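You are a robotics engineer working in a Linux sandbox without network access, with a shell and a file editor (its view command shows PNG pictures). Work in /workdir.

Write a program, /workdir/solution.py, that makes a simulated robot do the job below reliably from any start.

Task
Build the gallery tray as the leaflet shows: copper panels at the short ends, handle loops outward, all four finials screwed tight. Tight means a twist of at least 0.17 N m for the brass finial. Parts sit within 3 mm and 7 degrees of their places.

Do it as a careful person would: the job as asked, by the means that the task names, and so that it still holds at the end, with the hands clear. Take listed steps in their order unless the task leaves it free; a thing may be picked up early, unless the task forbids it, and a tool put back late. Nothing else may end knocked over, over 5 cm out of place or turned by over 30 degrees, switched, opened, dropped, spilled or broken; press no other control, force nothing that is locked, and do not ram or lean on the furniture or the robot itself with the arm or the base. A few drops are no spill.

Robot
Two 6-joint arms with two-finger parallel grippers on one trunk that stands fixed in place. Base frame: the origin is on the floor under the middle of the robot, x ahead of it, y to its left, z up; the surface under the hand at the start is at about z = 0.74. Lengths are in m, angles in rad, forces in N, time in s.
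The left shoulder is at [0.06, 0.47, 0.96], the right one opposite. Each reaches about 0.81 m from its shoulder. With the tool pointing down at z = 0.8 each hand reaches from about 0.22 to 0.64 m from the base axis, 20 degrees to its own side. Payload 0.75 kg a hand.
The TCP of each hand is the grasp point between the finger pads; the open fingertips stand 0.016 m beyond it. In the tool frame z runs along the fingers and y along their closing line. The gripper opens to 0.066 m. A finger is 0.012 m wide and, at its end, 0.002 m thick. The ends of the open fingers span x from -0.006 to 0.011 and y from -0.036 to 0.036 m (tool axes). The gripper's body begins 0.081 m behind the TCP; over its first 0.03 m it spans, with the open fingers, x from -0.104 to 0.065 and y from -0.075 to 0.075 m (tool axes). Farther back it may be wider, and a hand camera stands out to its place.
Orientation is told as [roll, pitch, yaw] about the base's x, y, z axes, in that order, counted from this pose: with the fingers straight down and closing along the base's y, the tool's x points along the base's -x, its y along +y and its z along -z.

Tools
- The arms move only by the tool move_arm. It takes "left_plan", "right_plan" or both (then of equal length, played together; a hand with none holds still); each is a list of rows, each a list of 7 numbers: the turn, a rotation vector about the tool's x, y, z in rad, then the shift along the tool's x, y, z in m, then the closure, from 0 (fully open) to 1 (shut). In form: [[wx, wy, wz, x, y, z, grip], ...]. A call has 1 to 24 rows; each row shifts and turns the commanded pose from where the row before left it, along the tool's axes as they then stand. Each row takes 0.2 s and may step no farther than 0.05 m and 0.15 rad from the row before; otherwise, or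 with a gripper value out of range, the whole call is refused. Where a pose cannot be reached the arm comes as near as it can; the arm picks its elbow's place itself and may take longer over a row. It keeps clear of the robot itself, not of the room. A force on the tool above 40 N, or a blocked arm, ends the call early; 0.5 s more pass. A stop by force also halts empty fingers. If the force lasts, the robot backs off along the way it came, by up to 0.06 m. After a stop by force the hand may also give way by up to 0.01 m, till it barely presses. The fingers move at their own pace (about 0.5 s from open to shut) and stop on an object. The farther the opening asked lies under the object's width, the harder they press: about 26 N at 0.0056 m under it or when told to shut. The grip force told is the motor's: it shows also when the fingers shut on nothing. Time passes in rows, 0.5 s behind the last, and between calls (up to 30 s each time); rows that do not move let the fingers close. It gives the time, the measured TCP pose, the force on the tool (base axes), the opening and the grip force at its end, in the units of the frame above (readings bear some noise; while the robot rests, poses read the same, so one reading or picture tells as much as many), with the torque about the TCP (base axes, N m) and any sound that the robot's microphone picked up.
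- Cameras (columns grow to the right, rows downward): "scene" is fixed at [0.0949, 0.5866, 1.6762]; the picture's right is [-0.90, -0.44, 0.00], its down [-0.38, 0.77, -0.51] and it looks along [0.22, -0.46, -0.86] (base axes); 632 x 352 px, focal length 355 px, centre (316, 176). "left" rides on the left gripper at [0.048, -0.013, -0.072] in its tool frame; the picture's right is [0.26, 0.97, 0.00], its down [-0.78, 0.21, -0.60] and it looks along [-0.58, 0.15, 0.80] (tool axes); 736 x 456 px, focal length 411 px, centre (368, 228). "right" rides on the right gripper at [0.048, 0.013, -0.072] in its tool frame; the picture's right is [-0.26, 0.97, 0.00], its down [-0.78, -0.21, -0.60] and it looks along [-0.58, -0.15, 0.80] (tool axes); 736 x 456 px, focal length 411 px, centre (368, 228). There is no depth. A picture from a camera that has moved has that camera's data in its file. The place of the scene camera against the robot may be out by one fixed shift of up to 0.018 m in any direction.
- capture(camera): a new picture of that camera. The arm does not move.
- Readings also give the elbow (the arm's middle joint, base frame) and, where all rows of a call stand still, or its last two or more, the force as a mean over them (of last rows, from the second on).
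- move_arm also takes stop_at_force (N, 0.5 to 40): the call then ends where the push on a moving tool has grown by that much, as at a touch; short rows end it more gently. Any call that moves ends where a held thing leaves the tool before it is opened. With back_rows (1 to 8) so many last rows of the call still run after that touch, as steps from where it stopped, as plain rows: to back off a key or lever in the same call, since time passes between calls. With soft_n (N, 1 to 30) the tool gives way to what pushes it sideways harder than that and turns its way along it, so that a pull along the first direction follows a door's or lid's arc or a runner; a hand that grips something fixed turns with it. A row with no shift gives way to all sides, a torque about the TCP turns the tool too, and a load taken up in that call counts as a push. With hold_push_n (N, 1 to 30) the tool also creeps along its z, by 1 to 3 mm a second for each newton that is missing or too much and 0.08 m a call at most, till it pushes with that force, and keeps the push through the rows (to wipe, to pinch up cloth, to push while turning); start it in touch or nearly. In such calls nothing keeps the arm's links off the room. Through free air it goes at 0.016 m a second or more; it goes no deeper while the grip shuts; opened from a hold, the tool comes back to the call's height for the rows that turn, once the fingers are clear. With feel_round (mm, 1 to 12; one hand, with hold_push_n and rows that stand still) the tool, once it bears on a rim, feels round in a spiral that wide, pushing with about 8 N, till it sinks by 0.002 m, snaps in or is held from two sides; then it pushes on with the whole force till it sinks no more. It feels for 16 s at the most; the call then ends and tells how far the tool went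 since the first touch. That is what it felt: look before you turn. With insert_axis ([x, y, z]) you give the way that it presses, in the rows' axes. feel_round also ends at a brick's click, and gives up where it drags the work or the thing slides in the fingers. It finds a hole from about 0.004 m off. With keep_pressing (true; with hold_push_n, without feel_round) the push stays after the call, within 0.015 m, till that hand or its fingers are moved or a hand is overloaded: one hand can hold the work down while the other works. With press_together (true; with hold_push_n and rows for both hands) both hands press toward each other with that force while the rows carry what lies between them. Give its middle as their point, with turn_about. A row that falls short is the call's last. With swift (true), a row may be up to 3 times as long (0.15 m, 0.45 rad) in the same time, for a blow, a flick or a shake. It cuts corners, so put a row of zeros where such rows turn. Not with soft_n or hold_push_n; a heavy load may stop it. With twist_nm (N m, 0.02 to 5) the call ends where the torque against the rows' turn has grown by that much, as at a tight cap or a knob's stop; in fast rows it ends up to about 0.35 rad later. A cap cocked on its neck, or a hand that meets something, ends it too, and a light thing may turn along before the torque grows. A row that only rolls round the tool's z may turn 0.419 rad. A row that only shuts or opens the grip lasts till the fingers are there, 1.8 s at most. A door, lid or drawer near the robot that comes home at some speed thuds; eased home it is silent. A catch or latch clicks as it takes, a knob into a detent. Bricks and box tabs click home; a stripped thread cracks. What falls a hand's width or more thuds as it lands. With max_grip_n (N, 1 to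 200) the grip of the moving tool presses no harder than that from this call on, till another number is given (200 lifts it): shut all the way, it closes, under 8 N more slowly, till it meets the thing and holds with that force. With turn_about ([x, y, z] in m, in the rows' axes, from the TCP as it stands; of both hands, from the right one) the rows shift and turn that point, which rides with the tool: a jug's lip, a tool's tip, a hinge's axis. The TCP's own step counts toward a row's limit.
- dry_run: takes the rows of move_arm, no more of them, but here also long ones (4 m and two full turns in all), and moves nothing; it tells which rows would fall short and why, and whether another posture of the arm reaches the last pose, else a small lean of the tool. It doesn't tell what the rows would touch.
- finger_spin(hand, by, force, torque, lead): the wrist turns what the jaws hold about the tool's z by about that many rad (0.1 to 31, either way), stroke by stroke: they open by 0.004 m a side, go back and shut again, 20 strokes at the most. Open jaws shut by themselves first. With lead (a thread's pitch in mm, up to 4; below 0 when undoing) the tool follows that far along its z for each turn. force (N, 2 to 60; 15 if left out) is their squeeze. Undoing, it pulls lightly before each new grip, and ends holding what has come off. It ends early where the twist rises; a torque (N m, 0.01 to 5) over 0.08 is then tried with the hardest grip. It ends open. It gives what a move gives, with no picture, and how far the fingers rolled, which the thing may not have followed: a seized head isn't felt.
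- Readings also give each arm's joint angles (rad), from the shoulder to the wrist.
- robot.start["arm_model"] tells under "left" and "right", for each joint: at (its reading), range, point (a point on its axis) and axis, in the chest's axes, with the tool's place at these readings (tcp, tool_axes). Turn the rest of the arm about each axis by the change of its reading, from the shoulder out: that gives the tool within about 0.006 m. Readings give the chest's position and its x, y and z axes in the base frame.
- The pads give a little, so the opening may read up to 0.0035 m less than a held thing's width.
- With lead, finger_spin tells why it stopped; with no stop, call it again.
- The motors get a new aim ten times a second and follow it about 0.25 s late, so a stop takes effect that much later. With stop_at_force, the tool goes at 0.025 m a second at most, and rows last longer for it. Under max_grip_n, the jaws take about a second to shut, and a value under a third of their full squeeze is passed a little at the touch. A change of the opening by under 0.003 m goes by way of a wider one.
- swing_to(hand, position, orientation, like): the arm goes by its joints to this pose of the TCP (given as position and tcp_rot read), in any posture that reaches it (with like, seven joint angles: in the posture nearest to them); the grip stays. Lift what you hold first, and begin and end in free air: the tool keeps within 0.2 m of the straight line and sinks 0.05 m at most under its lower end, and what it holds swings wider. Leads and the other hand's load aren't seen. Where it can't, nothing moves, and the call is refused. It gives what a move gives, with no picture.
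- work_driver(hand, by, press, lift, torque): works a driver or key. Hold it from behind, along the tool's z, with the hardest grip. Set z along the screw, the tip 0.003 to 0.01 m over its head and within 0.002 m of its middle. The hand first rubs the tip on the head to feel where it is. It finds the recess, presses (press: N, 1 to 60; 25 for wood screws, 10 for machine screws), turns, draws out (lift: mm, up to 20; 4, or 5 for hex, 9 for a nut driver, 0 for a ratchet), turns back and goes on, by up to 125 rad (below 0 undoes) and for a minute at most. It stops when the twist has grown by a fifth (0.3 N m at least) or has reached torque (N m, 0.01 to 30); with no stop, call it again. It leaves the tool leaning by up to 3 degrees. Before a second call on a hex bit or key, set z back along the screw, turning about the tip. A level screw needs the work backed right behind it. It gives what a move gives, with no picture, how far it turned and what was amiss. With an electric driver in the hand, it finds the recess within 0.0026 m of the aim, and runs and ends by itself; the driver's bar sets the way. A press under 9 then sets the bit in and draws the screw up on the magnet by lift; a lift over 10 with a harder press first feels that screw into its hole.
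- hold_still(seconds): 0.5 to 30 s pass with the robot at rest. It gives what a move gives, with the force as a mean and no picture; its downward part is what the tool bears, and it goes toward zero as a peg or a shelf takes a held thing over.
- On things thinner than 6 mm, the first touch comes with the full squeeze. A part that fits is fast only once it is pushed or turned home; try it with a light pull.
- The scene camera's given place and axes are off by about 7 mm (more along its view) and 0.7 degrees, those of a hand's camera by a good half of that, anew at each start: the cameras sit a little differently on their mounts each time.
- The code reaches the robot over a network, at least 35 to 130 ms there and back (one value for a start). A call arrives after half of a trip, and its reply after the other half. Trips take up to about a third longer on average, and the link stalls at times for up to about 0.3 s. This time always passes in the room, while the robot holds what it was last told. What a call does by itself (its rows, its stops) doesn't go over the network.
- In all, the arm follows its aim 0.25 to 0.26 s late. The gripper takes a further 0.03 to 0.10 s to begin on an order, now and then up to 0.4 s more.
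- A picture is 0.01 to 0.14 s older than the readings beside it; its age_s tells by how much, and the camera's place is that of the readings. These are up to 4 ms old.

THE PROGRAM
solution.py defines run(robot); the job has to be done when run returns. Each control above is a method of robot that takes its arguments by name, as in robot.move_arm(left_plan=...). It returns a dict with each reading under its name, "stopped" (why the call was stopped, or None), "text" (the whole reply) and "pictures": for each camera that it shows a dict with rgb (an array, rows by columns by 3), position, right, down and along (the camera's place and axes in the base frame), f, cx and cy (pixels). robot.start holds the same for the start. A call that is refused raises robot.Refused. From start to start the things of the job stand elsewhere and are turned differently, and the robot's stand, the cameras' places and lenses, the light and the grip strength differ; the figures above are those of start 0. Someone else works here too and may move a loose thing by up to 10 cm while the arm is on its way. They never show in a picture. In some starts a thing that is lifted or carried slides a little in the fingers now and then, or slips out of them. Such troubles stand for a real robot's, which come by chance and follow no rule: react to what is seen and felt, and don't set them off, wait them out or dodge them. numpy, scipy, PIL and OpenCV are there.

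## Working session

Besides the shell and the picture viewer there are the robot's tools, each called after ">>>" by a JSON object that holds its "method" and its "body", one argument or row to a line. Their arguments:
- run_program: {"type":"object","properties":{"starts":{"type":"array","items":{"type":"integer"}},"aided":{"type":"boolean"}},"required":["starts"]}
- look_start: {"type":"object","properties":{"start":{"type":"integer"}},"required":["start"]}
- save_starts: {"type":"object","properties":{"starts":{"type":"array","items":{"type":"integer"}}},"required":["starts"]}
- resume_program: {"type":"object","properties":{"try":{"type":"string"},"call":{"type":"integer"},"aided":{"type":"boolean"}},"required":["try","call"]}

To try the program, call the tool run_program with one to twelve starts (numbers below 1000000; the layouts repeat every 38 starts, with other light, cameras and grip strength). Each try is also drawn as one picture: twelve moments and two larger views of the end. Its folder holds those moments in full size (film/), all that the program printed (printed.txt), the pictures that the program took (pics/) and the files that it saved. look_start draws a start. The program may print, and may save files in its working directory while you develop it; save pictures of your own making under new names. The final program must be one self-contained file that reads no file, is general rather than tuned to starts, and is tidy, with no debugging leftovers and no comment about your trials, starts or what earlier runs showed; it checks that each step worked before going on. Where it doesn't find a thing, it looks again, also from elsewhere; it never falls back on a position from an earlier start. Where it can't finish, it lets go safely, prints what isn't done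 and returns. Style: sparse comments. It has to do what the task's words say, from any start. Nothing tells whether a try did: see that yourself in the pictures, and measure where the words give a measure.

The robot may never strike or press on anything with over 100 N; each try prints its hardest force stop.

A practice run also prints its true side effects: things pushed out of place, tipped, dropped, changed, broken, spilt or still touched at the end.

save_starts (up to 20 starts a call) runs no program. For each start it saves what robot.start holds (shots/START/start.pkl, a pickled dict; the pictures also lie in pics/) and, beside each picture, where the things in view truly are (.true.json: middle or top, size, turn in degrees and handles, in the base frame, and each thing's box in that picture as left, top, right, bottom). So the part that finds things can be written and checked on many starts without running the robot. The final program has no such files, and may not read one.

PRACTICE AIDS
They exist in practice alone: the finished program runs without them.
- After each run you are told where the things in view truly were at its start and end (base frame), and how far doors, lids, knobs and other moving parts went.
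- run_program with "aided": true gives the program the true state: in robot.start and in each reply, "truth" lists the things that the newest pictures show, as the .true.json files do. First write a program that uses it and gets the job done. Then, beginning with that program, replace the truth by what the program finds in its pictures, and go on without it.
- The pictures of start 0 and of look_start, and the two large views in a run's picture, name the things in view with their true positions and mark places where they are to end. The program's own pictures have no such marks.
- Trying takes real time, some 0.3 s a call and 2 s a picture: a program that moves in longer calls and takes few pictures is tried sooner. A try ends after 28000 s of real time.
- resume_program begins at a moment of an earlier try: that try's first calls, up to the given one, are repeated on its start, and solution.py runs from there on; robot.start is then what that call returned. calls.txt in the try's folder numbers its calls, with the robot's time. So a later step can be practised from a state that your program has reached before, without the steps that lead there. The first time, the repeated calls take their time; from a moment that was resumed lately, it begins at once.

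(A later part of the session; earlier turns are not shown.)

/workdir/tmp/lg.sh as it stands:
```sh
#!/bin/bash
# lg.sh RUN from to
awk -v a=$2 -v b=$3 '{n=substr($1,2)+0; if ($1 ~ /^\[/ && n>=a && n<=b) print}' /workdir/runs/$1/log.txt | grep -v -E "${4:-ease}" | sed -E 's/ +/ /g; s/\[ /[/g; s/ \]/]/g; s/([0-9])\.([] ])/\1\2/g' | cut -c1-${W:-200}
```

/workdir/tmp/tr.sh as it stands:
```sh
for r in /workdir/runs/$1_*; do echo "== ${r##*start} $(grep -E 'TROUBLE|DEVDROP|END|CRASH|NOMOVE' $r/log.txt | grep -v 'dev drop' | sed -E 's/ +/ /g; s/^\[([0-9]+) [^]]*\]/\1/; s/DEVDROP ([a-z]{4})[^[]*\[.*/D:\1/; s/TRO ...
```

>>> {"method": "run_program", "body": {
  "starts": [1216,1218,1221,1224,1227,1230,1233,1236,1240,1244,1248,1253],
  "aided": true
}}

```text
start 1216: the program ran to its end; ended at 2295 s after 1419 calls; force stops 0; side effects: none; picture: runs/036_start1216/film.png
truly, at the start (base frame, m): oblong tray middle [0.436, 0.055, 0.777], turned 93.0 degrees; grooved post middle [0.286, 0.37, 0.76], turned -118.0 degrees; grooved post middle [0.399, 0.339, 0.76], turned -22.0 degrees; grooved post middle [0.605, 0.304, 0.76], turned -97.0 degrees; grooved post middle [0.28, 0.508, 0.76], turned 172.0 degrees; grooved post middle [0.549, 0.269, 0.76], turned 44.0 degrees; grooved post middle [0.356, 0.259, 0.76], turned 82.0 degrees; brass panel middle [0.501, 0.503, 0.772], turned -3.0 degrees; brass panel middle [0.497, 0.431, 0.772], turned -3.0 degrees; brass panel middle [0.495, 0.395, 0.772], turned -3.0 degrees; brass panel middle [0.491, 0.324, 0.772], turned -3.0 degrees; copper panel middle [0.499, 0.467, 0.772], turned -3.0 degrees; copper panel middle [0.493, 0.36, 0.772], turned -3.0 degrees; wooden rail middle [0.26, -0.014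, 0.744], turned -90.0 degrees; wooden rail middle [0.581, 0.008, 0.744], turned -93.0 degrees; loop handle middle [0.373, -0.195, 0.752], turned 161.0 degrees
truly, at the end (base frame, m): oblong tray middle [0.37, 0.046, 0.777], turned 88.0 degrees; grooved post middle [0.313, 0.174, 0.77], turned 178.0 degrees; grooved post middle [0.302, -0.076, 0.77], turned -92.0 degrees; grooved post middle [0.433, 0.044, 0.77], turned -2.0 degrees; grooved post middle [0.308, 0.049, 0.77], turned -2.0 degrees; grooved post middle [0.437, 0.169, 0.77], turned 87.0 degrees; brass panel middle [0.31, 0.112, 0.77], turned -92.0 degrees; brass panel middle [0.434, 0.107, 0.77], turned 88.0 degrees; brass panel middle [0.305, -0.015, 0.77], turned -93.0 degrees; copper panel middle [0.365, -0.078, 0.77], turned -2.0 degrees; copper panel middle [0.374, 0.171, 0.77], turned -3.0 degrees; wooden rail middle [0.308, 0.049, 0.794], turned 88.0 degrees; wooden rail middle [0.433, 0.043, 0.794], turned -92.0 degrees; loop handle middle [0.376, 0.191, 0.802], turned 88.0 degrees; loop handle middle [0.364, -0.099, 0.802], turned -92.0 degrees; brass finial middle [0.428, -0.081, 0.818], turned -30.0 degrees

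start 1218: the program ran to its end; ended at 2035 s after 1281 calls; force stops 0; side effects: none; picture: runs/036_start1218/film.png
truly, at the start (base frame, m): oblong tray middle [0.476, 0.031, 0.777], turned -96.0 degrees; grooved post middle [0.314, 0.216, 0.76], turned -100.0 degrees; grooved post middle [0.31, 0.395, 0.76], turned -85.0 degrees; grooved post middle [0.579, 0.228, 0.76], turned 6.0 degrees; grooved post middle [0.644, 0.34, 0.76], turned 167.0 degrees; grooved post middle [0.436, 0.434, 0.76], turned 151.0 degrees; brass panel middle [0.551, 0.464, 0.772], turned -11.0 degrees; brass panel middle [0.537, 0.393, 0.772], turned -11.0 degrees; brass panel middle [0.53, 0.358, 0.772], turned -11.0 degrees; brass panel middle [0.516, 0.287, 0.772], turned -11.0 degrees; copper panel middle [0.544, 0.429, 0.772], turned -11.0 degrees; copper panel middle [0.523, 0.323, 0.772], turned -11.0 degrees; wooden rail middle [0.326, -0.012, 0.744], turned -88.0 degrees; wooden rail middle [0.648, 0.054, 0.744], turned -88.0 degrees; loop handle middle [0.423, -0.224, 0.752], turned -94.0 degrees; loop handle middle [0.448, -0.39, 0.752], turned 55.0 degrees
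truly, at the end (base frame, m): oblong tray middle [0.432, 0.049, 0.777], turned -98.0 degrees; grooved post middle [0.476, -0.084, 0.77], turned 82.0 degrees; grooved post middle [0.352, -0.066, 0.77], turned -8.0 degrees; grooved post middle [0.512, 0.163, 0.77], turned -8.0 degrees; grooved post middle [0.494, 0.039, 0.77], turned 173.0 degrees; brass panel middle [0.577, 0.045, 0.741], turned -87.0 degrees; brass panel middle [0.485, -0.023, 0.77], turned 82.0 degrees; copper panel middle [0.451, 0.172, 0.77], turned -9.0 degrees; copper panel middle [0.415, -0.075, 0.77], turned -8.0 degrees; wooden rail middle [0.37, 0.058, 0.794], turned -98.0 degrees; wooden rail middle [0.495, 0.04, 0.794], turned -98.0 degrees; loop handle middle [0.412, -0.094, 0.802], turned -98.0 degrees; loop handle middle [0.454, 0.191, 0.802], turned 82.0 degrees; brass finial middle [0.512, 0.163, 0.818], turned -37.0 degrees; brass finial middle [0.476, -0.084, 0.818], turned 141.0 degrees; brass finial middle [0.352, -0.066, 0.818], turned -33.0 degrees

start 1221: the program ran to its end; ended at 1010 s after 605 calls; force stops 0; side effects: none; picture: runs/036_start1221/film.png
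truly, at the start (base frame, m): oblong tray middle [0.483, 0.003, 0.777], turned 92.0 degrees; grooved post middle [0.448, 0.341, 0.76], turned 137.0 degrees; grooved post middle [0.387, 0.22, 0.76], turned 53.0 degrees; grooved post middle [0.33, 0.36, 0.76], turned 179.0 degrees; grooved post middle [0.426, 0.438, 0.76], turned 173.0 degrees; grooved post middle [0.346, 0.435, 0.76], turned -155.0 degrees; grooved post middle [0.674, 0.389, 0.76], turned -57.0 degrees; brass panel middle [0.54, 0.427, 0.772], turned 16.0 degrees; brass panel middle [0.56, 0.357, 0.772], turned 16.0 degrees; brass panel middle [0.57, 0.323, 0.772], turned 16.0 degrees; brass panel middle [0.59, 0.254, 0.772], turned 16.0 degrees; copper panel middle [0.55, 0.392, 0.772], turned 16.0 degrees; copper panel middle [0.58, 0.288, 0.772], turned 16.0 degrees; wooden rail middle [0.315, 0.022, 0.744], turned 99.0 degrees; wooden rail middle [0.611, 0.033, 0.744], turned -88.0 degrees; loop handle middle [0.46, -0.248, 0.752], turned -101.0 degrees
truly, at the end (base frame, m): oblong tray middle [0.483, 0.003, 0.777], turned 92.0 degrees; grooved post middle [0.541, 0.13, 0.77], turned -177.0 degrees; grooved post middle [0.42, 0.0, 0.77], turned 0.0 degrees; grooved post middle [0.425, -0.125, 0.77], turned 5.0 degrees; grooved post middle [0.55, -0.12, 0.77], turned 93.0 degrees; grooved post middle [0.415, 0.125, 0.77], turned 92.0 degrees; grooved post middle [0.546, 0.005, 0.77], turned -89.0 degrees; brass panel middle [0.448, -0.163, 0.767], turned 103.0 degrees; brass panel middle [0.418, 0.063, 0.77], turned -88.0 degrees; brass panel middle [0.544, 0.067, 0.77], turned -88.0 degrees; brass panel middle [0.423, -0.062, 0.77], turned -88.0 degrees; copper panel middle [0.55,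 0.392, 0.772], turned 16.0 degrees; copper panel middle [0.58, 0.288, 0.772], turned 16.0 degrees; wooden rail middle [0.315, 0.022, 0.744], turned 99.0 degrees; wooden rail middle [0.611, 0.033, 0.744], turned -88.0 degrees; loop handle middle [0.46, -0.248, 0.752], turned -101.0 degrees
Stopped: a brass panel could not be fitted (last trouble: the right arm fell short). Not done: 1 x brass panel, 2 x copper panel, 2 x rail, 2 x handle, 4 x finial

start 1224: the program ran to its end; ended at 5889 s after 3710 calls; force stops 1, the hardest at 44 N; side effects: none; picture: runs/036_start1224/film.png
truly, at the start (base frame, m): oblong tray middle [0.37, 0.05, 0.777], turned -90.0 degrees; grooved post middle [0.676, 0.207, 0.76], turned 30.0 degrees; grooved post middle [0.334, 0.39, 0.76], turned -120.0 degrees; grooved post middle [0.235, 0.458, 0.76], turned -27.0 degrees; grooved post middle [0.32, 0.283, 0.76], turned 80.0 degrees; grooved post middle [0.242, 0.232, 0.76], turned -94.0 degrees; grooved post middle [0.243, 0.522, 0.76], turned 2.0 degrees; brass panel middle [0.434, 0.448, 0.772], turned -2.0 degrees; brass panel middle [0.431, 0.376, 0.772], turned -2.0 degrees; brass panel middle [0.43, 0.34, 0.772], turned -2.0 degrees; brass panel middle [0.428, 0.269, 0.772], turned -2.0 degrees; copper panel middle [0.433, 0.412, 0.772], turned -2.0 degrees; copper panel middle [0.429, 0.304, 0.772], turned -2.0 degrees; wooden rail middle [0.222, 0.069, 0.744], turned -80.0 degrees; wooden rail middle [0.523, 0.115, 0.744], turned 89.0 degrees; loop handle middle [0.281, -0.171, 0.752], turned -89.0 degrees
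truly, at the end (base frame, m): oblong tray middle [0.381, 0.048, 0.777], turned -94.0 degrees; grooved post middle [0.433, -0.082, 0.77], turned -4.0 degrees; grooved post middle [0.443, 0.043, 0.77], turned -94.0 degrees; grooved post middle [0.328, 0.177, 0.77], turned -4.0 degrees; grooved post middle [0.318, 0.053, 0.77], turned -94.0 degrees; brass panel middle [0.438, -0.02, 0.77], turned 85.0 degrees; brass panel middle [0.313, -0.01, 0.77], turned -94.0 degrees; brass panel middle [0.447, 0.105, 0.77], turned -94.0 degrees; brass panel middle [0.322, 0.114, 0.77], turned -94.0 degrees; copper panel middle [0.376, -0.062, 0.77], turned 175.0 degrees; copper panel middle [0.389, 0.172, 0.77], turned -4.0 degrees; wooden rail middle [0.443, 0.043, 0.794], turned 86.0 degrees; wooden rail middle [0.318, 0.052, 0.794], turned 86.0 degrees; loop handle middle [0.392, 0.191, 0.802], turned 86.0 degrees; loop handle middle [0.37, -0.095, 0.802], turned -94.0 degrees; brass finial middle [0.452, 0.168, 0.818], turned -93.0 degrees

start 1227: the program ran to its end; ended at 3509 s after 2177 calls; force stops 1, the hardest at 43 N; side effects: none; picture: runs/036_start1227/film.png
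truly, at the start (base frame, m): oblong tray middle [0.482, -0.032, 0.777], turned -89.0 degrees; grooved post middle [0.355, 0.188, 0.76], turned 152.0 degrees; grooved post middle [0.395, 0.468, 0.76], turned -148.0 degrees; grooved post middle [0.698, 0.324, 0.76], turned -79.0 degrees; grooved post middle [0.328, 0.272, 0.76], turned 83.0 degrees; grooved post middle [0.627, 0.152, 0.76], turned 21.0 degrees; grooved post middle [0.63, 0.207, 0.76], turned 114.0 degrees; brass panel middle [0.516, 0.431, 0.772], turned 11.0 degrees; brass panel middle [0.53, 0.36, 0.772], turned 11.0 degrees; brass panel middle [0.537, 0.325, 0.772], turned 11.0 degrees; brass panel middle [0.55, 0.254, 0.772], turned 11.0 degrees; copper panel middle [0.523, 0.396, 0.772], turned 11.0 degrees; copper panel middle [0.543, 0.29, 0.772], turned 11.0 degrees; wooden rail middle [0.31, -0.023, 0.744], turned -85.0 degrees; wooden rail middle [0.648, -0.067, 0.744], turned -104.0 degrees; loop handle middle [0.407, -0.27, 0.752], turned 85.0 degrees
truly, at the end (base frame, m): oblong tray middle [0.429, 0.005, 0.777], turned -89.0 degrees; grooved post middle [0.492, 0.006, 0.77], turned 91.0 degrees; grooved post middle [0.365, 0.129, 0.77], turned 91.0 degrees; grooved post middle [0.367, 0.004, 0.77], turned -179.0 degrees; grooved post middle [0.49, 0.131, 0.77], turned -89.0 degrees; grooved post middle [0.369, -0.121, 0.77], turned -89.0 degrees; brass panel middle [0.494, -0.056, 0.77], turned -89.0 degrees; brass panel middle [0.491, 0.069, 0.77], turned -89.0 degrees; brass panel middle [0.368, -0.058, 0.77], turned 90.0 degrees; brass panel middle [0.367, 0.067, 0.77], turned -89.0 degrees; copper panel middle [0.433, -0.121, 0.77], turned 1.0 degrees; copper panel middle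 [0.427, 0.13, 0.77], turned 1.0 degrees; wooden rail middle [0.367, 0.004, 0.794], turned -89.0 degrees; wooden rail middle [0.492, 0.007, 0.794], turned -89.0 degrees; loop handle middle [0.427, 0.15, 0.802], turned 91.0 degrees; loop handle middle [0.432, -0.141, 0.802], turned -89.0 degrees

start 1230: the program ran to its end; ended at 2098 s after 1288 calls; force stops 0; side effects: none; picture: runs/036_start1230/film.png
truly, at the start (base frame, m): oblong tray middle [0.378, -0.063, 0.777], turned -87.0 degrees; grooved post middle [0.529, 0.364, 0.76], turned -125.0 degrees; grooved post middle [0.24, 0.33, 0.76], turned -123.0 degrees; grooved post middle [0.34, 0.126, 0.76], turned -47.0 degrees; grooved post middle [0.63, 0.23, 0.76], turned -166.0 degrees; grooved post middle [0.246, 0.406, 0.76], turned 176.0 degrees; brass panel middle [0.413, 0.369, 0.772], turned -10.0 degrees; brass panel middle [0.4, 0.298, 0.772], turned -10.0 degrees; brass panel middle [0.393, 0.263, 0.772], turned -10.0 degrees; brass panel middle [0.38, 0.192, 0.772], turned -10.0 degrees; copper panel middle [0.406, 0.334, 0.772], turned -10.0 degrees; copper panel middle [0.387, 0.228, 0.772], turned -10.0 degrees; wooden rail middle [0.226, -0.045, 0.744], turned -102.0 degrees; wooden rail middle [0.532, 0.044, 0.744], turned 90.0 degrees; loop handle middle [0.286, -0.286, 0.752], turned 89.0 degrees; loop handle middle [0.323, -0.41, 0.752], turned -123.0 degrees
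truly, at the end (base frame, m): oblong tray middle [0.37, -0.003, 0.777], turned -88.0 degrees; grooved post middle [0.428, 0.124, 0.77], turned -178.0 degrees; grooved post middle [0.303, 0.119, 0.77], turned -178.0 degrees; grooved post middle [0.433, -0.001, 0.77], turned 92.0 degrees; grooved post middle [0.312, -0.131, 0.77], turned -178.0 degrees; grooved post middle [0.308, -0.006, 0.77], turned 92.0 degrees; brass panel middle [0.311, -0.069, 0.77], turned 92.0 degrees; brass panel middle [0.305, 0.056, 0.77], turned -87.0 degrees; brass panel middle [0.431, 0.061, 0.77], turned -88.0 degrees; brass panel middle [0.435, -0.064, 0.77], turned 92.0 degrees; copper panel middle [0.366, 0.121, 0.77], turned 2.0 degrees; copper panel middle [0.375, -0.129, 0.77], turned -178.0 degrees; wooden rail middle [0.308, -0.006, 0.794], turned -88.0 degrees; wooden rail middle [0.433, -0.002, 0.794], turned 92.0 degrees; loop handle middle [0.375, -0.149, 0.802], turned -88.0 degrees; loop handle middle [0.365, 0.142, 0.802], turned 92.0 degrees

start 1233: the program ran to its end; ended at 1689 s after 954 calls; force stops 6, the hardest at 51 N; side effects: none; picture: runs/036_start1233/film.png
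truly, at the start (base frame, m): oblong tray middle [0.385, 0.106, 0.777], turned -90.0 degrees; grooved post middle [0.333, 0.555, 0.76], turned -49.0 degrees; grooved post middle [0.305, 0.623, 0.76], turned -1.0 degrees; grooved post middle [0.22, 0.44, 0.76], turned -62.0 degrees; grooved post middle [0.506, 0.387, 0.76], turned -5.0 degrees; grooved post middle [0.491, 0.306, 0.76], turned 139.0 degrees; grooved post middle [0.472, 0.575, 0.76], turned 29.0 degrees; brass panel middle [0.413, 0.474, 0.772], turned -28.0 degrees; brass panel middle [0.379, 0.41, 0.772], turned -28.0 degrees; brass panel middle [0.363, 0.378, 0.772], turned -28.0 degrees; brass panel middle [0.329, 0.314, 0.772], turned -28.0 degrees; copper panel middle [0.396, 0.442, 0.772], turned -28.0 degrees; copper panel middle [0.346, 0.346, 0.772], turned -28.0 degrees; wooden rail middle [0.229, 0.167, 0.744], turned -83.0 degrees; wooden rail middle [0.522, 0.064, 0.744], turned -98.0 degrees; loop handle middle [0.258, -0.126, 0.752], turned -87.0 degrees
truly, at the end (base frame, m): oblong tray middle [0.357, 0.11, 0.777], turned -89.0 degrees; grooved post middle [0.295, 0.109, 0.77], turned -179.0 degrees; grooved post middle [0.294, 0.235, 0.77], turned -89.0 degrees; grooved post middle [0.421, -0.014, 0.77], turned -179.0 degrees; grooved post middle [0.42, 0.11, 0.77], turned 0.0 degrees; grooved post middle [0.296, -0.015, 0.77], turned 92.0 degrees; grooved post middle [0.419, 0.235, 0.77], turned 1.0 degrees; brass panel middle [0.421, 0.048, 0.77], turned -89.0 degrees; brass panel middle [0.295, 0.047, 0.77], turned -90.0 degrees; brass panel middle [0.42, 0.172, 0.77], turned -90.0 degrees; brass panel middle [0.295, 0.172, 0.77], turned -90.0 degrees; copper panel middle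 [0.375, 0.001, 0.751], turned 118.0 degrees; copper panel middle [0.357, 0.235, 0.77], turned 0.0 degrees; wooden rail middle [0.229, 0.167, 0.744], turned -83.0 degrees; wooden rail middle [0.522, 0.064, 0.744], turned -98.0 degrees; loop handle middle [0.252, -0.074, 0.747], turned 70.0 degrees
Stopped: a copper panel could not be fitted (last trouble: the right arm fell short). Not done: 1 x copper panel, 2 x rail, 2 x handle, 4 x finial

start 1236: the program ran to its end; ended at 2109 s after 1289 calls; force stops 0; side effects: none; picture: runs/036_start1236/film.png
truly, at the start (base frame, m): oblong tray middle [0.41, 0.009, 0.777], turned -93.0 degrees; grooved post middle [0.407, 0.273, 0.76], turned 177.0 degrees; grooved post middle [0.321, 0.358, 0.76], turned 7.0 degrees; grooved post middle [0.269, 0.222, 0.76], turned -99.0 degrees; grooved post middle [0.701, 0.379, 0.76], turned -91.0 degrees; grooved post middle [0.592, 0.388, 0.76], turned -12.0 degrees; grooved post middle [0.38, 0.511, 0.76], turned -144.0 degrees; brass panel middle [0.499, 0.376, 0.772], turned 2.0 degrees; brass panel middle [0.501, 0.304, 0.772], turned 2.0 degrees; brass panel middle [0.502, 0.268, 0.772], turned 2.0 degrees; brass panel middle [0.504, 0.196, 0.772], turned 2.0 degrees; copper panel middle [0.5, 0.34, 0.772], turned 2.0 degrees; copper panel middle [0.503, 0.232, 0.772], turned 2.0 degrees; wooden rail middle [0.264, -0.008, 0.744], turned -96.0 degrees; wooden rail middle [0.562, 0.023, 0.744], turned -90.0 degrees; loop handle middle [0.366, -0.204, 0.752], turned -89.0 degrees
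truly, at the end (base frame, m): oblong tray middle [0.393, 0.014, 0.777], turned -94.0 degrees; grooved post middle [0.465, 0.135, 0.77], turned 175.0 degrees; grooved post middle [0.455, 0.009, 0.77], turned 177.0 degrees; grooved post middle [0.321, -0.106, 0.77], turned -5.0 degrees; grooved post middle [0.34, 0.144, 0.77], turned -4.0 degrees; grooved post middle [0.33, 0.019, 0.77], turned 86.0 degrees; brass panel middle [0.335, 0.081, 0.77], turned -95.0 degrees; brass panel middle [0.326, -0.044, 0.77], turned 86.0 degrees; brass panel middle [0.461, 0.072, 0.77], turned 86.0 degrees; brass panel middle [0.451, -0.053, 0.77], turned -94.0 degrees; copper panel middle [0.382, -0.111, 0.77], turned 176.0 degrees; copper panel middle [0.403, 0.139, 0.77], turned -5.0 degrees; wooden rail middle [0.455, 0.009, 0.794], turned -94.0 degrees; wooden rail middle [0.33, 0.019, 0.794], turned 86.0 degrees; loop handle middle [0.382, -0.13, 0.802], turned -94.0 degrees; loop handle middle [0.403, 0.159, 0.802], turned 85.0 degrees

start 1240: the program ran to its end; ended at 2655 s after 1500 calls; force stops 0; side effects: none; picture: runs/036_start1240/film.png
truly, at the start (base frame, m): oblong tray middle [0.371, -0.022, 0.777], turned -93.0 degrees; grooved post middle [0.578, 0.043, 0.76], turned -16.0 degrees; grooved post middle [0.3, 0.276, 0.76], turned -108.0 degrees; grooved post middle [0.594, 0.413, 0.76], turned 23.0 degrees; grooved post middle [0.269, 0.203, 0.76], turned 124.0 degrees; grooved post middle [0.564, 0.185, 0.76], turned 90.0 degrees; grooved post middle [0.25, 0.449, 0.76], turned 179.0 degrees; brass panel middle [0.395, 0.378, 0.772], turned -1.0 degrees; brass panel middle [0.393, 0.306, 0.772], turned -1.0 degrees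; brass panel middle [0.393, 0.27, 0.772], turned -1.0 degrees; brass panel middle [0.391, 0.198, 0.772], turned -1.0 degrees; copper panel middle [0.394, 0.342, 0.772], turned -1.0 degrees; copper panel middle [0.392, 0.234, 0.772], turned -1.0 degrees; wooden rail middle [0.229, -0.061, 0.744], turned -83.0 degrees; wooden rail middle [0.509, -0.018, 0.744], turned -94.0 degrees; loop handle middle [0.277, -0.262, 0.752], turned 85.0 degrees
truly, at the end (base frame, m): oblong tray middle [0.387, -0.02, 0.777], turned -93.0 degrees; grooved post middle [0.331, 0.108, 0.77], turned -93.0 degrees; grooved post middle [0.324, -0.016, 0.77], turned 87.0 degrees; grooved post middle [0.317, -0.141, 0.77], turned 87.0 degrees; grooved post middle [0.449, -0.023, 0.77], turned -93.0 degrees; brass panel middle [0.452, 0.039, 0.77], turned 87.0 degrees; brass panel middle [0.32, -0.078, 0.77], turned -93.0 degrees; brass panel middle [0.327, 0.046, 0.77], turned 87.0 degrees; brass panel middle [0.444, -0.086, 0.77], turned 87.0 degrees; copper panel middle [0.379, -0.145, 0.77], turned -3.0 degrees; copper panel middle [0.393, 0.105, 0.77], turned -3.0 degrees; wooden rail middle [0.324, -0.017, 0.794], turned -93.0 degrees; wooden rail middle [0.45, -0.023, 0.794], turned -93.0 degrees; loop handle middle [0.395, 0.124, 0.802], turned 87.0 degrees; brass finial middle [0.442, -0.148, 0.818], turned -60.0 degrees; brass finial middle [0.331, 0.109, 0.818], turned -83.0 degrees

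start 1244: the program ran to its end; ended at 2580 s after 1443 calls; force stops 0; side effects: none; picture: runs/036_start1244/film.png
truly, at the start (base frame, m): oblong tray middle [0.406, 0.01, 0.777], turned 90.0 degrees; grooved post middle [0.417, 0.294, 0.76], turned 84.0 degrees; grooved post middle [0.413, 0.488, 0.76], turned 101.0 degrees; grooved post middle [0.335, 0.476, 0.76], turned 176.0 degrees; grooved post middle [0.627, 0.207, 0.76], turned 3.0 degrees; grooved post middle [0.285, 0.344, 0.76], turned -175.0 degrees; grooved post middle [0.401, 0.341, 0.76], turned 67.0 degrees; brass panel middle [0.53, 0.411, 0.772], turned -13.0 degrees; brass panel middle [0.515, 0.341, 0.772], turned -13.0 degrees; brass panel middle [0.507, 0.305, 0.772], turned -13.0 degrees; brass panel middle [0.491, 0.235, 0.772], turned -13.0 degrees; copper panel middle [0.523, 0.376, 0.772], turned -13.0 degrees; copper panel middle [0.499, 0.27, 0.772], turned -13.0 degrees; wooden rail middle [0.266, 0.058, 0.744], turned -92.0 degrees; wooden rail middle [0.591, 0.013, 0.744], turned -90.0 degrees; loop handle middle [0.393, -0.229, 0.752], turned -103.0 degrees
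truly, at the end (base frame, m): oblong tray middle [0.399, 0.01, 0.777], turned 89.0 degrees; grooved post middle [0.337, 0.136, 0.77], turned -1.0 degrees; grooved post middle [0.336, 0.011, 0.77], turned -1.0 degrees; grooved post middle [0.335, -0.114, 0.77], turned -90.0 degrees; grooved post middle [0.461, 0.01, 0.77], turned -91.0 degrees; brass panel middle [0.336, 0.073, 0.77], turned -91.0 degrees; brass panel middle [0.461, -0.053, 0.77], turned 89.0 degrees; brass panel middle [0.462, 0.073, 0.77], turned -91.0 degrees; brass panel middle [0.336, -0.052, 0.77], turned -91.0 degrees; copper panel middle [0.399, 0.135, 0.77], turned -1.0 degrees; wooden rail middle [0.336, 0.01, 0.794], turned -91.0 degrees; wooden rail middle [0.461, 0.009, 0.794], turned -91.0 degrees; loop handle middle [0.4, 0.154, 0.802], turned 89.0 degrees; brass finial middle [0.337, 0.136, 0.818], turned 94.0 degrees; brass finial middle [0.462, 0.134, 0.818], turned 92.0 degrees; panel rack middle [0.511, 0.323, 0.751], turned -102.0 degrees

start 1248: the program ran to its end; ended at 2985 s after 1651 calls; force stops 0; side effects: none; picture: runs/036_start1248/film.png
truly, at the start (base frame, m): oblong tray middle [0.384, 0.034, 0.777], turned -86.0 degrees; grooved post middle [0.211, 0.327, 0.76], turned -26.0 degrees; grooved post middle [0.232, 0.415, 0.76], turned -87.0 degrees; grooved post middle [0.399, 0.223, 0.76], turned -89.0 degrees; grooved post middle [0.523, 0.554, 0.76], turned -77.0 degrees; grooved post middle [0.557, 0.278, 0.76], turned 0.0 degrees; grooved post middle [0.459, 0.23, 0.76], turned 89.0 degrees; brass panel middle [0.415, 0.461, 0.772], turned -2.0 degrees; brass panel middle [0.413, 0.389, 0.772], turned -2.0 degrees; brass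 panel middle [0.412, 0.353, 0.772], turned -2.0 degrees; brass panel middle [0.41, 0.281, 0.772], turned -2.0 degrees; copper panel middle [0.414, 0.425, 0.772], turned -2.0 degrees; copper panel middle [0.411, 0.317, 0.772], turned -2.0 degrees; wooden rail middle [0.213, -0.005, 0.744], turned 94.0 degrees; wooden rail middle [0.518, 0.021, 0.744], turned -95.0 degrees; loop handle middle [0.276, -0.201, 0.752], turned 98.0 degrees
truly, at the end (base frame, m): oblong tray middle [0.38, 0.034, 0.777], turned -85.0 degrees; grooved post middle [0.328, -0.096, 0.77], turned 96.0 degrees; grooved post middle [0.308, 0.154, 0.77], turned -175.0 degrees; grooved post middle [0.453, -0.086, 0.77], turned -85.0 degrees; grooved post middle [0.318, 0.029, 0.77], turned -176.0 degrees; grooved post middle [0.442, 0.039, 0.77], turned -85.0 degrees; brass panel middle [0.448, -0.023, 0.77], turned 95.0 degrees; brass panel middle [0.313, 0.092, 0.77], turned -85.0 degrees; brass panel middle [0.322, -0.033, 0.77], turned -86.0 degrees; brass panel middle [0.437, 0.101, 0.77], turned -86.0 degrees; copper panel middle [0.391, -0.09, 0.77], turned 4.0 degrees; wooden rail middle [0.318, 0.029, 0.794], turned 94.0 degrees; wooden rail middle [0.442, 0.039, 0.794], turned -85.0 degrees; loop handle middle [0.391, -0.11, 0.802], turned -85.0 degrees; loop handle middle [0.369, 0.178, 0.802], turned 95.0 degrees; brass finial middle [0.408, -0.127, 0.758], turned 97.0 degrees
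Stopped: a finial could not be fitted. Not done: 1 x finial

start 1253: the program ran to its end; ended at 2505 s after 1498 calls; force stops 0; side effects: none; picture: runs/036_start1253/film.png
truly, at the start (base frame, m): oblong tray middle [0.479, 0.051, 0.777], turned -89.0 degrees; grooved post middle [0.439, 0.373, 0.76], turned -5.0 degrees; grooved post middle [0.704, 0.359, 0.76], turned 99.0 degrees; grooved post middle [0.572, 0.544, 0.76], turned -130.0 degrees; grooved post middle [0.35, 0.323, 0.76], turned 24.0 degrees; grooved post middle [0.432, 0.526, 0.76], turned -112.0 degrees; grooved post middle [0.616, 0.227, 0.76], turned 3.0 degrees; brass panel middle [0.552, 0.461, 0.772], turned -2.0 degrees; brass panel middle [0.55, 0.389, 0.772], turned -2.0 degrees; brass panel middle [0.549, 0.353, 0.772], turned -2.0 degrees; brass panel middle [0.546, 0.281, 0.772], turned -2.0 degrees; copper panel middle [0.551, 0.425, 0.772], turned -2.0 degrees; copper panel middle [0.547, 0.317, 0.772], turned -2.0 degrees; wooden rail middle [0.352, 0.093, 0.744], turned 89.0 degrees; wooden rail middle [0.607, 0.046, 0.744], turned -92.0 degrees; loop handle middle [0.409, -0.23, 0.752], turned -123.0 degrees
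truly, at the end (base frame, m): oblong tray middle [0.416, -0.002, 0.777], turned -85.0 degrees; grooved post middle [0.343, 0.117, 0.77], turned 5.0 degrees; grooved post middle [0.489, -0.121, 0.77], turned 5.0 degrees; grooved post middle [0.467, 0.128, 0.77], turned -175.0 degrees; grooved post middle [0.354, -0.007, 0.77], turned 5.0 degrees; grooved post middle [0.478, 0.003, 0.77], turned -85.0 degrees; grooved post middle [0.364, -0.132, 0.77], turned -85.0 degrees; brass panel middle [0.359, -0.069, 0.77], turned 94.0 degrees; brass panel middle [0.349, 0.056, 0.77], turned -85.0 degrees; brass panel middle [0.419, 0.078, 0.751], turned -157.0 degrees; brass panel middle [0.484, -0.058, 0.77], turned -85.0 degrees; copper panel middle [0.405, 0.123, 0.77], turned 5.0 degrees; copper panel middle [0.428, -0.126, 0.77], turned -175.0 degrees; wooden rail middle [0.354, -0.007, 0.794], turned 95.0 degrees; wooden rail middle [0.478, 0.004, 0.794], turned -85.0 degrees; loop handle middle [0.404, 0.142, 0.802], turned 95.0 degrees
```

```bash
cd /workdir && cp tmp/final_024.py solution.py && bash tmp/tr.sh 036
```

```text
== 1216 113 D:post;243 D:post;267 the post is not in the fingers ;343 SLIP;492 D:bras;544 D:bras;618 D:copp;667 a copper panel is not where it should be ;734 D:rail;889 the handle is not in the fingers ;1217 D:fini;1242 D:fini;1282 the finial is not in the fingers ;1419 END {} 4 (315, 197);
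== 1218 297 D:bras;361 D:bras;456 D:copp;663 a rail is not where it should be ;728 D:hand;760 D:hand;1044 D:fini;1155 D:fini;1281 END {} 4 (309, 141);
== 1221 181 D:post;207 D:post;350 D:bras;374 D:bras;493 the brass panel has to be brought another way ;501 the brass panel has to be brought another way ;506 the right arm fell short ;508 the right arm fell short ;510 the right arm fell short ;512 the right arm fell short ;514 the right arm fell short ;516 the right arm fell short ;518 the right arm fell short ;523 the right arm fell short ;525 the right arm fell short ;527 the right arm fell short ;532 the right arm fell short ;534 the right arm fell short ;536 the right arm fell short ;538 the right arm fell short ;541 the right arm fell short ;543 the right arm fell short ;545 the right arm fell short ;547 the right arm fell short ;549 the right arm fell short ;551 the right arm fell short ;555 the right arm fell short ;557 the right arm fell short ;559 the right arm fell short ;561 the right arm fell short ;564 the right arm fell short ;566 
== 1224 219 D:post;244 D:post;403 D:bras;452 the brass panel does not sit in its place ;491 D:bras;561 the brass panel does not go in ;631 the brass panel does not go in ;725 the brass panel does not go in ;791 the brass panel does not go in ;858 the brass panel does not go in ;926 the brass panel does not go in ;975 D:copp;1174 the copper panel does not go in ;1233 the copper panel does not go in ;1291 the copper panel does not go in ;1350 the copper panel does not go in ;1444 the copper panel does not go in ;1518 the copper panel does not go in ;1591 the copper panel does not go in ;1668 the copper panel does not go in ;1742 the copper panel does not go in ;1821 the copper panel does not go in ;1882 the copper panel does not go in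 ;1940 the copper panel does not go in ;2034 the copper panel does not go in ;2108 the copper panel does not go in ;2183 the copper panel does not go in ;2259 the cop
== 1227 177 D:post;202 D:post;416 D:bras;441 D:bras;623 D:copp;753 the copper panel has to be brought another way ;772 stopped in row 2 (right hand): the force on the tool passed its limit at 43 N (the rea;776 the right arm fell short ;780 the right arm fell short ;830 D:rail;930 D:hand;1794 D:fini;1851 D:fini;2177 END {} 4 (313, 369);
== 1230 121 D:post;171 D:post;346 D:bras;372 D:bras;604 D:copp;661 D:rail;785 D:fini;873 D:fini;1288 END {} 4 (317, 199);
== 1233 272 D:post;375 D:post;427 D:bras;451 D:bras;590 D:copp;681 the copper panel has to be brought another way ;747 the copper panel does not go in ;755 the right arm fell short ;822 the copper panel does not go in ;827 the right arm fell short ;832 the right arm fell short ;838 the right arm fell short ;843 stopped in row 9 (right hand): the force on the tool passed its limit at 43 N (the rea;851 the right arm fell short ;854 the right arm fell short ;856 the right arm fell short ;858 the right arm fell short ;861 the right arm fell short ;867 the right arm fell short ;870 the right arm fell short ;876 stopped in row 5 (right hand): the force on the tool passed its limit at 44 N (the rea;879 the right arm fell short ;886 the right arm fell short ;888 the right arm fell short ;893 stopped in row 3 (right hand): the force on the tool passed its limit at 43 N (the rea;895 the right arm fell sho
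== 1236 173 D:post;251 D:post;376 D:bras;440 D:bras;491 D:rail;517 a rail is not where it should be ;1055 D:fini;1079 D:fini;1289 END {} 4 (319, 163);
== 1240 119 D:post;170 D:post;376 D:bras;401 D:bras;585 D:copp;748 D:rail;803 D:hand;827 D:hand;1059 D:fini;1275 D:fini;1500 END {} 4 (313, 288);
== 1244 198 D:post;348 D:bras;401 D:bras;558 D:copp;757 D:rail;814 D:hand;840 D:hand;998 D:fini;1126 D:fini;1146 NOMOVE finial [369.7 91.5 764.1];1146 a finial or its place is out of reach ;1156 NOMOVE finial [369.8 91.5 764.1];1156 a finial or its place is out of reach ;1166 NOMOVE finial [369.7 91.5 764. ];1166 a finial or its place is out of reach ;1176 NOMOVE finial [369.6 91.4 764. ];1176 a finial or its place is out of reach ;1186 NOMOVE finial [369.7 91.5 764.1];1186 a finial or its place is out of reach ;1196 NOMOVE finial [369.7 91.3 763.9];1196 a finial or its place is out of reach ;1206 NOMOVE finial [369.8 91.5 764. ];1206 a finial or its place is out of reach ;1216 NOMOVE finial [369.8 91.4 764. ];1216 a finial or its place is out of reach ;1226 NOMOVE finial [370. 91.4 764. ];1226 a finial or its place is out of reach ;1443 END {} 4 (304, 261);
== 1248 125 D:post;255 D:post;310 D:bras;335 D:bras;528 D:copp;639 SLIP;674 D:hand;718 D:hand;959 D:fini;1059 D:fini;1651 END {'finial': 1} 3 (311, 457);
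== 1253 200 D:post;224 D:post;385 D:bras;410 D:bras;470 D:copp;792 D:rail;848 D:hand;913 a handle is not where it should be ;935 D:hand;1056 D:fini;1278 D:fini;1498 END {} 4 (307, 257);
```

```bash
cd /workdir && bash tmp/lg.sh 036_start1218 290 460 | cut -c1-220 | head -120
```

```text
[290 467s p83] part 58 0.753 0.935 [0 -0 0.1 -0.9 -0 -0]
[292 470s p83] at grasp [-0.9 -6.4 -2.1 -0.3 -0.2 -0.4] [-0.3 0 1.2]
[293 471s p83] gap 2.1 [-1.1 6.1 -2.9 -0 0.1 -0.5]
[294 471s p84] taken 0.503 [0 0 0 -1.6 0 0.4]
[297 477s p84] DEVDROP brass panel [452.9 142.2 878.3]
[297 477s p84] TROUBLE dev drop 
[301 481s p85] tray 686 0.787 [0.8 0.2 -1.6 0.3 0.1 -0.2] [0.9 0.8 0.6 0 0.1 0.1]
[301 481s p85] INSPECT [471.4 197.1 760]
[308 496s p88] found brass panel 414 0.779 [496.9 206.5 747.9] [1 9.9 0.7]
[308 496s p88] MOVE brass panel 6.67 left [496.9 206.5 747.9] [479.7 197.3 749.3] t0 x35 w39/49 EDGE
[311 510s p89] part 86 0.956 0.94 [0.2 -1.8 -0.1 -0.5 -0.9 -0.5]
[316 514s p90] part 57 0.95 0.92 [0.1 -0.5 -0 -0.4 -0 0.2]
[318 517s p90] at grasp [-0.9 -1 -2.4 0.5 -0.1 2.6] [0.3 0 3.8]
[319 519s p90] gap 38.6 [-2.8 0.3 -4.5 0.6 2.1 -2.4]
[319 519s p90] MOVE brass panel 3.97 right [496.2 207.3 748.8] [529.1 -37.9 749.8] t30 x-15 w3/21 
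[322 526s p91] load 43 43 0.935 [-2.8 4.8 18.6 -0.3 -0 1.1] 13.1
[329 536s p91] gap 2.2 [3.2 2.5 -8.2 -0 -0.3 -0.8]
[334 546s p92] load 0.502 [0 0 -0 1.6 0 -1.2]
[334 546s p92] tray 351 0.727 [0.6 0.5 1.8 0.1 -0.1 -0.3] [0.9 0.8 1.1 0.2 0.1 0.2]
[337 549s p93] load 0.554 [0 -0 -0 -0 0 0]
[337 549s p93] tray 358 0.731 [0.6 -0.3 -0.3 0.3 0 -0.3] [0.8 0.7 1.1 0.2 0.1 0.1]
[339 555s p93] thread 40 -9.97 [-0.7 -0.8] [-0.9 -0.6 -0.2]
[340 556s p93] sink 24 23 [-0.5 -0.8] [-0.6 -0.8 0.6]
[341 558s p93] sink 11 9.98 [-0.4 -0.6] [-0.2 0 -0.3]
[342 559s p93] sink -2 -0.16 [-0 0.2] [1.2 1 2.5]
[342 559s p93] seated -0.16 [-0.1 0.2] [1.2 1 2.5]
[346 564s p94] tray 594 0.858 [0.5 1.6 -0.7 -0.7 -0.1 0.4] [0.8 0.7 0.6 0.1 0 0.2]
[346 564s p94] part 129 0.854 0.94 [0 -0 -0.5 0.1 0.1 0]
[346 564s p94] MOVE brass panel 1.5 left [552.3 463 771.3] [541.4 86.2 750.2] t20 x-15 w3/21 
[349 570s p95] part 99 0.798 0.955 [0 0 -0.2 -1 -0.5 0]
[354 574s p96] part 78 0.918 0.94 [-0 0 0.5 -1.1 -0.1 -0]
[356 578s p96] at grasp [-0.2 1.6 5.4 0.3 -1 0.4] [1.4 0 0.6]
[357 579s p96] gap 2.1 [-3.5 -0.8 -4.5 -0.4 0.5 -0.5]
[358 579s p97] taken 0.516 [-0 0 -0 -0.8 0 0.8]
[360 583s p97] reply move_arm {'heard': 'thud'}
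[361 584s p97] DEVDROP brass panel [587.6 256.4 887.9]
[361 584s p97] TROUBLE dev drop 
[365 588s p98] tray 666 0.803 [0.2 0.9 -0.4 0.2 0.3 -0] [0.9 0.8 0.6 0 0.1 0.1]
[365 588s p98] INSPECT [584.5 296.9 760]
[371 600s p101] part 49 0.907 0.92 [0 0 -0.3 1.4 -0.1 -0]
[371 600s p101] found brass panel 398 0.748 [610.2 321 741.5] [0 10 0]
[371 600s p101] MOVE brass panel 0.668 left [515.6 286.2 771.5] [404.5 -25.8 750.1] t20 x0 w3/21 
[373 609s p102] part 91 0.883 0.955 [0 0 -0.9 -0.6 0.1 -0]
[378 613s p103] part 61 0.824 0.935 [0 0 -0.1 -0 -0.2 0.1]
[380 617s p103] at grasp [-1.1 3.9 2 0.2 -0.8 -0.9] [1.1 -0.2 0.9]
[381 618s p103] gap 2.1 [-1.2 0.9 -2.1 -0.1 0.2 -0.2]
[382 618s p104] taken 0.554 [0 -0 -0 -1.2 -0 0.4]
[385 623s p105] load 0.731 [-0 -0 -0 -0.4 -0 -0]
[385 623s p105] tray 164 0.774 [-0.2 0.4 0 0.4 0.2 0.8] [1 0.9 1.6 0.2 0.1 0.2]
[388 626s p106] load 0.726 [0 -0 0 0 0 -0]
[388 626s p106] tray 204 0.872 [0.1 0.3 -2.3 0.3 -0.1 0.6] [0.9 0.9 1.2 0.1 0.1 0.1]
[390 632s p106] thread 40 -8.84 [-0.7 1] [-0.5 0.1 1.8]
[391 633s p106] sink 24 24.4 [-0.6 0.8] [-1.1 -0.1 1.3]
[392 635s p106] sink 11 10.9 [-0.2 0.9] [0.3 -0.3 0.2]
[393 636s p106] sink -2 -0.0925 [0.4 -0] [0.5 -0.4 2.5]
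[393 636s p106] seated -0.0925 [0.4 0.1] [0.5 -0.4 2.5]
[397 640s p107] tray 475 0.777 [1 0.5 2.7 -0.3 -0.4 0.4] [0.9 0.8 0.8 0.1 0.1 0.1]
[397 640s p107] part 88 0.957 0.94 [-0 0 -1.8 0.3 0.4 0]
[397 640s p107] MOVE brass panel 0.105 left [538.4 392.2 771.5] [417 99 750.4] t0 x0 w3/21 
[399 644s p108] part 78 0.804 0.952 [-0 -0 11.5 -0.6 -0.1 0]
[404 649s p109] part 60 0.789 0.935 [-0 -0 2.2 0 0.1 0.1]
[406 652s p109] at grasp [-0.5 2.1 0.1 -0.4 -0.3 -0.1] [0.7 0 1.2]
[407 653s p109] gap 2.1 [-0.5 -2.1 1.9 0.3 0.4 -0.4]
[408 653s p110] taken 0.52 [-0 -0 0 -2.4 -0 0.8]
[411 659s p111] load 0.626 [0 -0 0 0 0 0.4]
[411 659s p111] tray 264 0.868 [0.3 0.1 -0.9 -0.3 0.2 0.2] [0.9 1 1.2 0.1 0.1 0.2]
[414 662s p112] load 0.619 [0 -0 -0 -0 0 0]
[414 662s p112] tray 212 0.951 [0.6 -0.1 -0.4 0.2 -0.1 0.2] [0.9 1 1.3 0.1 0.1 0.1]
[416 668s p112] thread 40 -10.5 [-0.3 0.7] [-0.1 1.2 0.4]
[417 669s p112] sink 24 22.5 [0.2 -0.2] [0.3 0.3 0.5]
[418 670s p112] sink 11 10.4 [0.2 -0.8] [0.1 0.4 0.1]
[419 672s p112] sink -2 0.071 [1.1 -0.9] [-2.2 2.4 7.7]
[419 672s p112] seated 0.071 [0.9 -1] [-2.2 2.4 7.7]
[423 676s p113] tray 718 0.834 [1.4 0 1 -0.1 0 0.3] [0.9 0.6 0.5 0.1 0.1 0.1]
[423 676s p113] part 85 0.955 0.94 [0 0 -2.4 1.2 1.1 0.1]
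[423 676s p113] PULL [-14.9 1.5 0] post 0.425 left
[425 679s p114] tray 654 0.8 [0.4 0.9 -0.7 -0.1 -0.1 0.1] [0.9 0.8 0.6 0 0.1 0.1]
[431 687s p114] at grasp [-5.3 -3.2 -8.4 -0.5 0.5 -0.3] [1.4 -0.6 0.6]
[432 688s p114] gap 19.5 [5.4 2.2 8.3 0.4 -0.1 -0.1]
[433 689s p114] drag [2.5 -0.5 0] [0.3 -1.3 1 0.3 -5.8 -3.7] [4.3 -4 -0.8]
[434 690s p114] drag [5.4 -0.3 0.2] [-0.7 -2.1 2.7 -2 -1.8 0.4] [10.2 -9.1 -3.9]
[435 691s p114] drag [6.1 2 1.4] [-4.5 -3.7 6.2 -3.7 4.9 0.9] [9.3 -9.4 -2.5]
[436 692s p114] drag [7.9 2.6 1.9] [-10.3 -2.3 6.6 -5.8 9.8 -0.1] [10.6 -7.9 -2.4]
[437 692s p114] drag [6.8 5.1 3.1] [-17.7 -2.6 11.3 -8.9 11.2 -2.3] [12.1 -7.5 -2]
[439 694s p114] pulled [-8.3 6.7 1.5] 4.8
[442 698s p115] tray 653 0.809 [0.3 1.1 -26.8 -2.1 -0.5 -0] [0.9 0.8 0.6 0 0.1 0.1]
[442 698s p115] MOVE copper panel 7.95 left [520.9 322 771.5] [465.4 35.1 750] t10 x-15 w3/21 RELAY
[444 703s p116] part 96 0.774 0.828 [-0 0 2.5 1.3 -0.1 -0]
[449 707s p117] part 76 0.884 0.855 [-0 -0 -2.7 0.5 -0.1 -0]
[451 710s p117] at grasp [-1.5 2.2 0.7 -0 0 0.3] [0.9 0.2 1.2]
[452 711s p117] gap 2.1 [1.5 -2.2 -0.7 -0.1 -0 -0.5]
[453 711s p118] taken 0.54 [0 -0 -0 -2 0 0.4]
[456 717s p118] DEVDROP copper panel [460 45.4 883.8]
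[456 717s p118] TROUBLE dev drop 
[460 722s p119] tray 599 0.729 [0.1 0.9 -0.3 -0.2 0.1 0.1] [0.9 0.8 0.6 0 0.1 0.1]
[460 722s p119] INSPECT [482.5 99.8 760]
```

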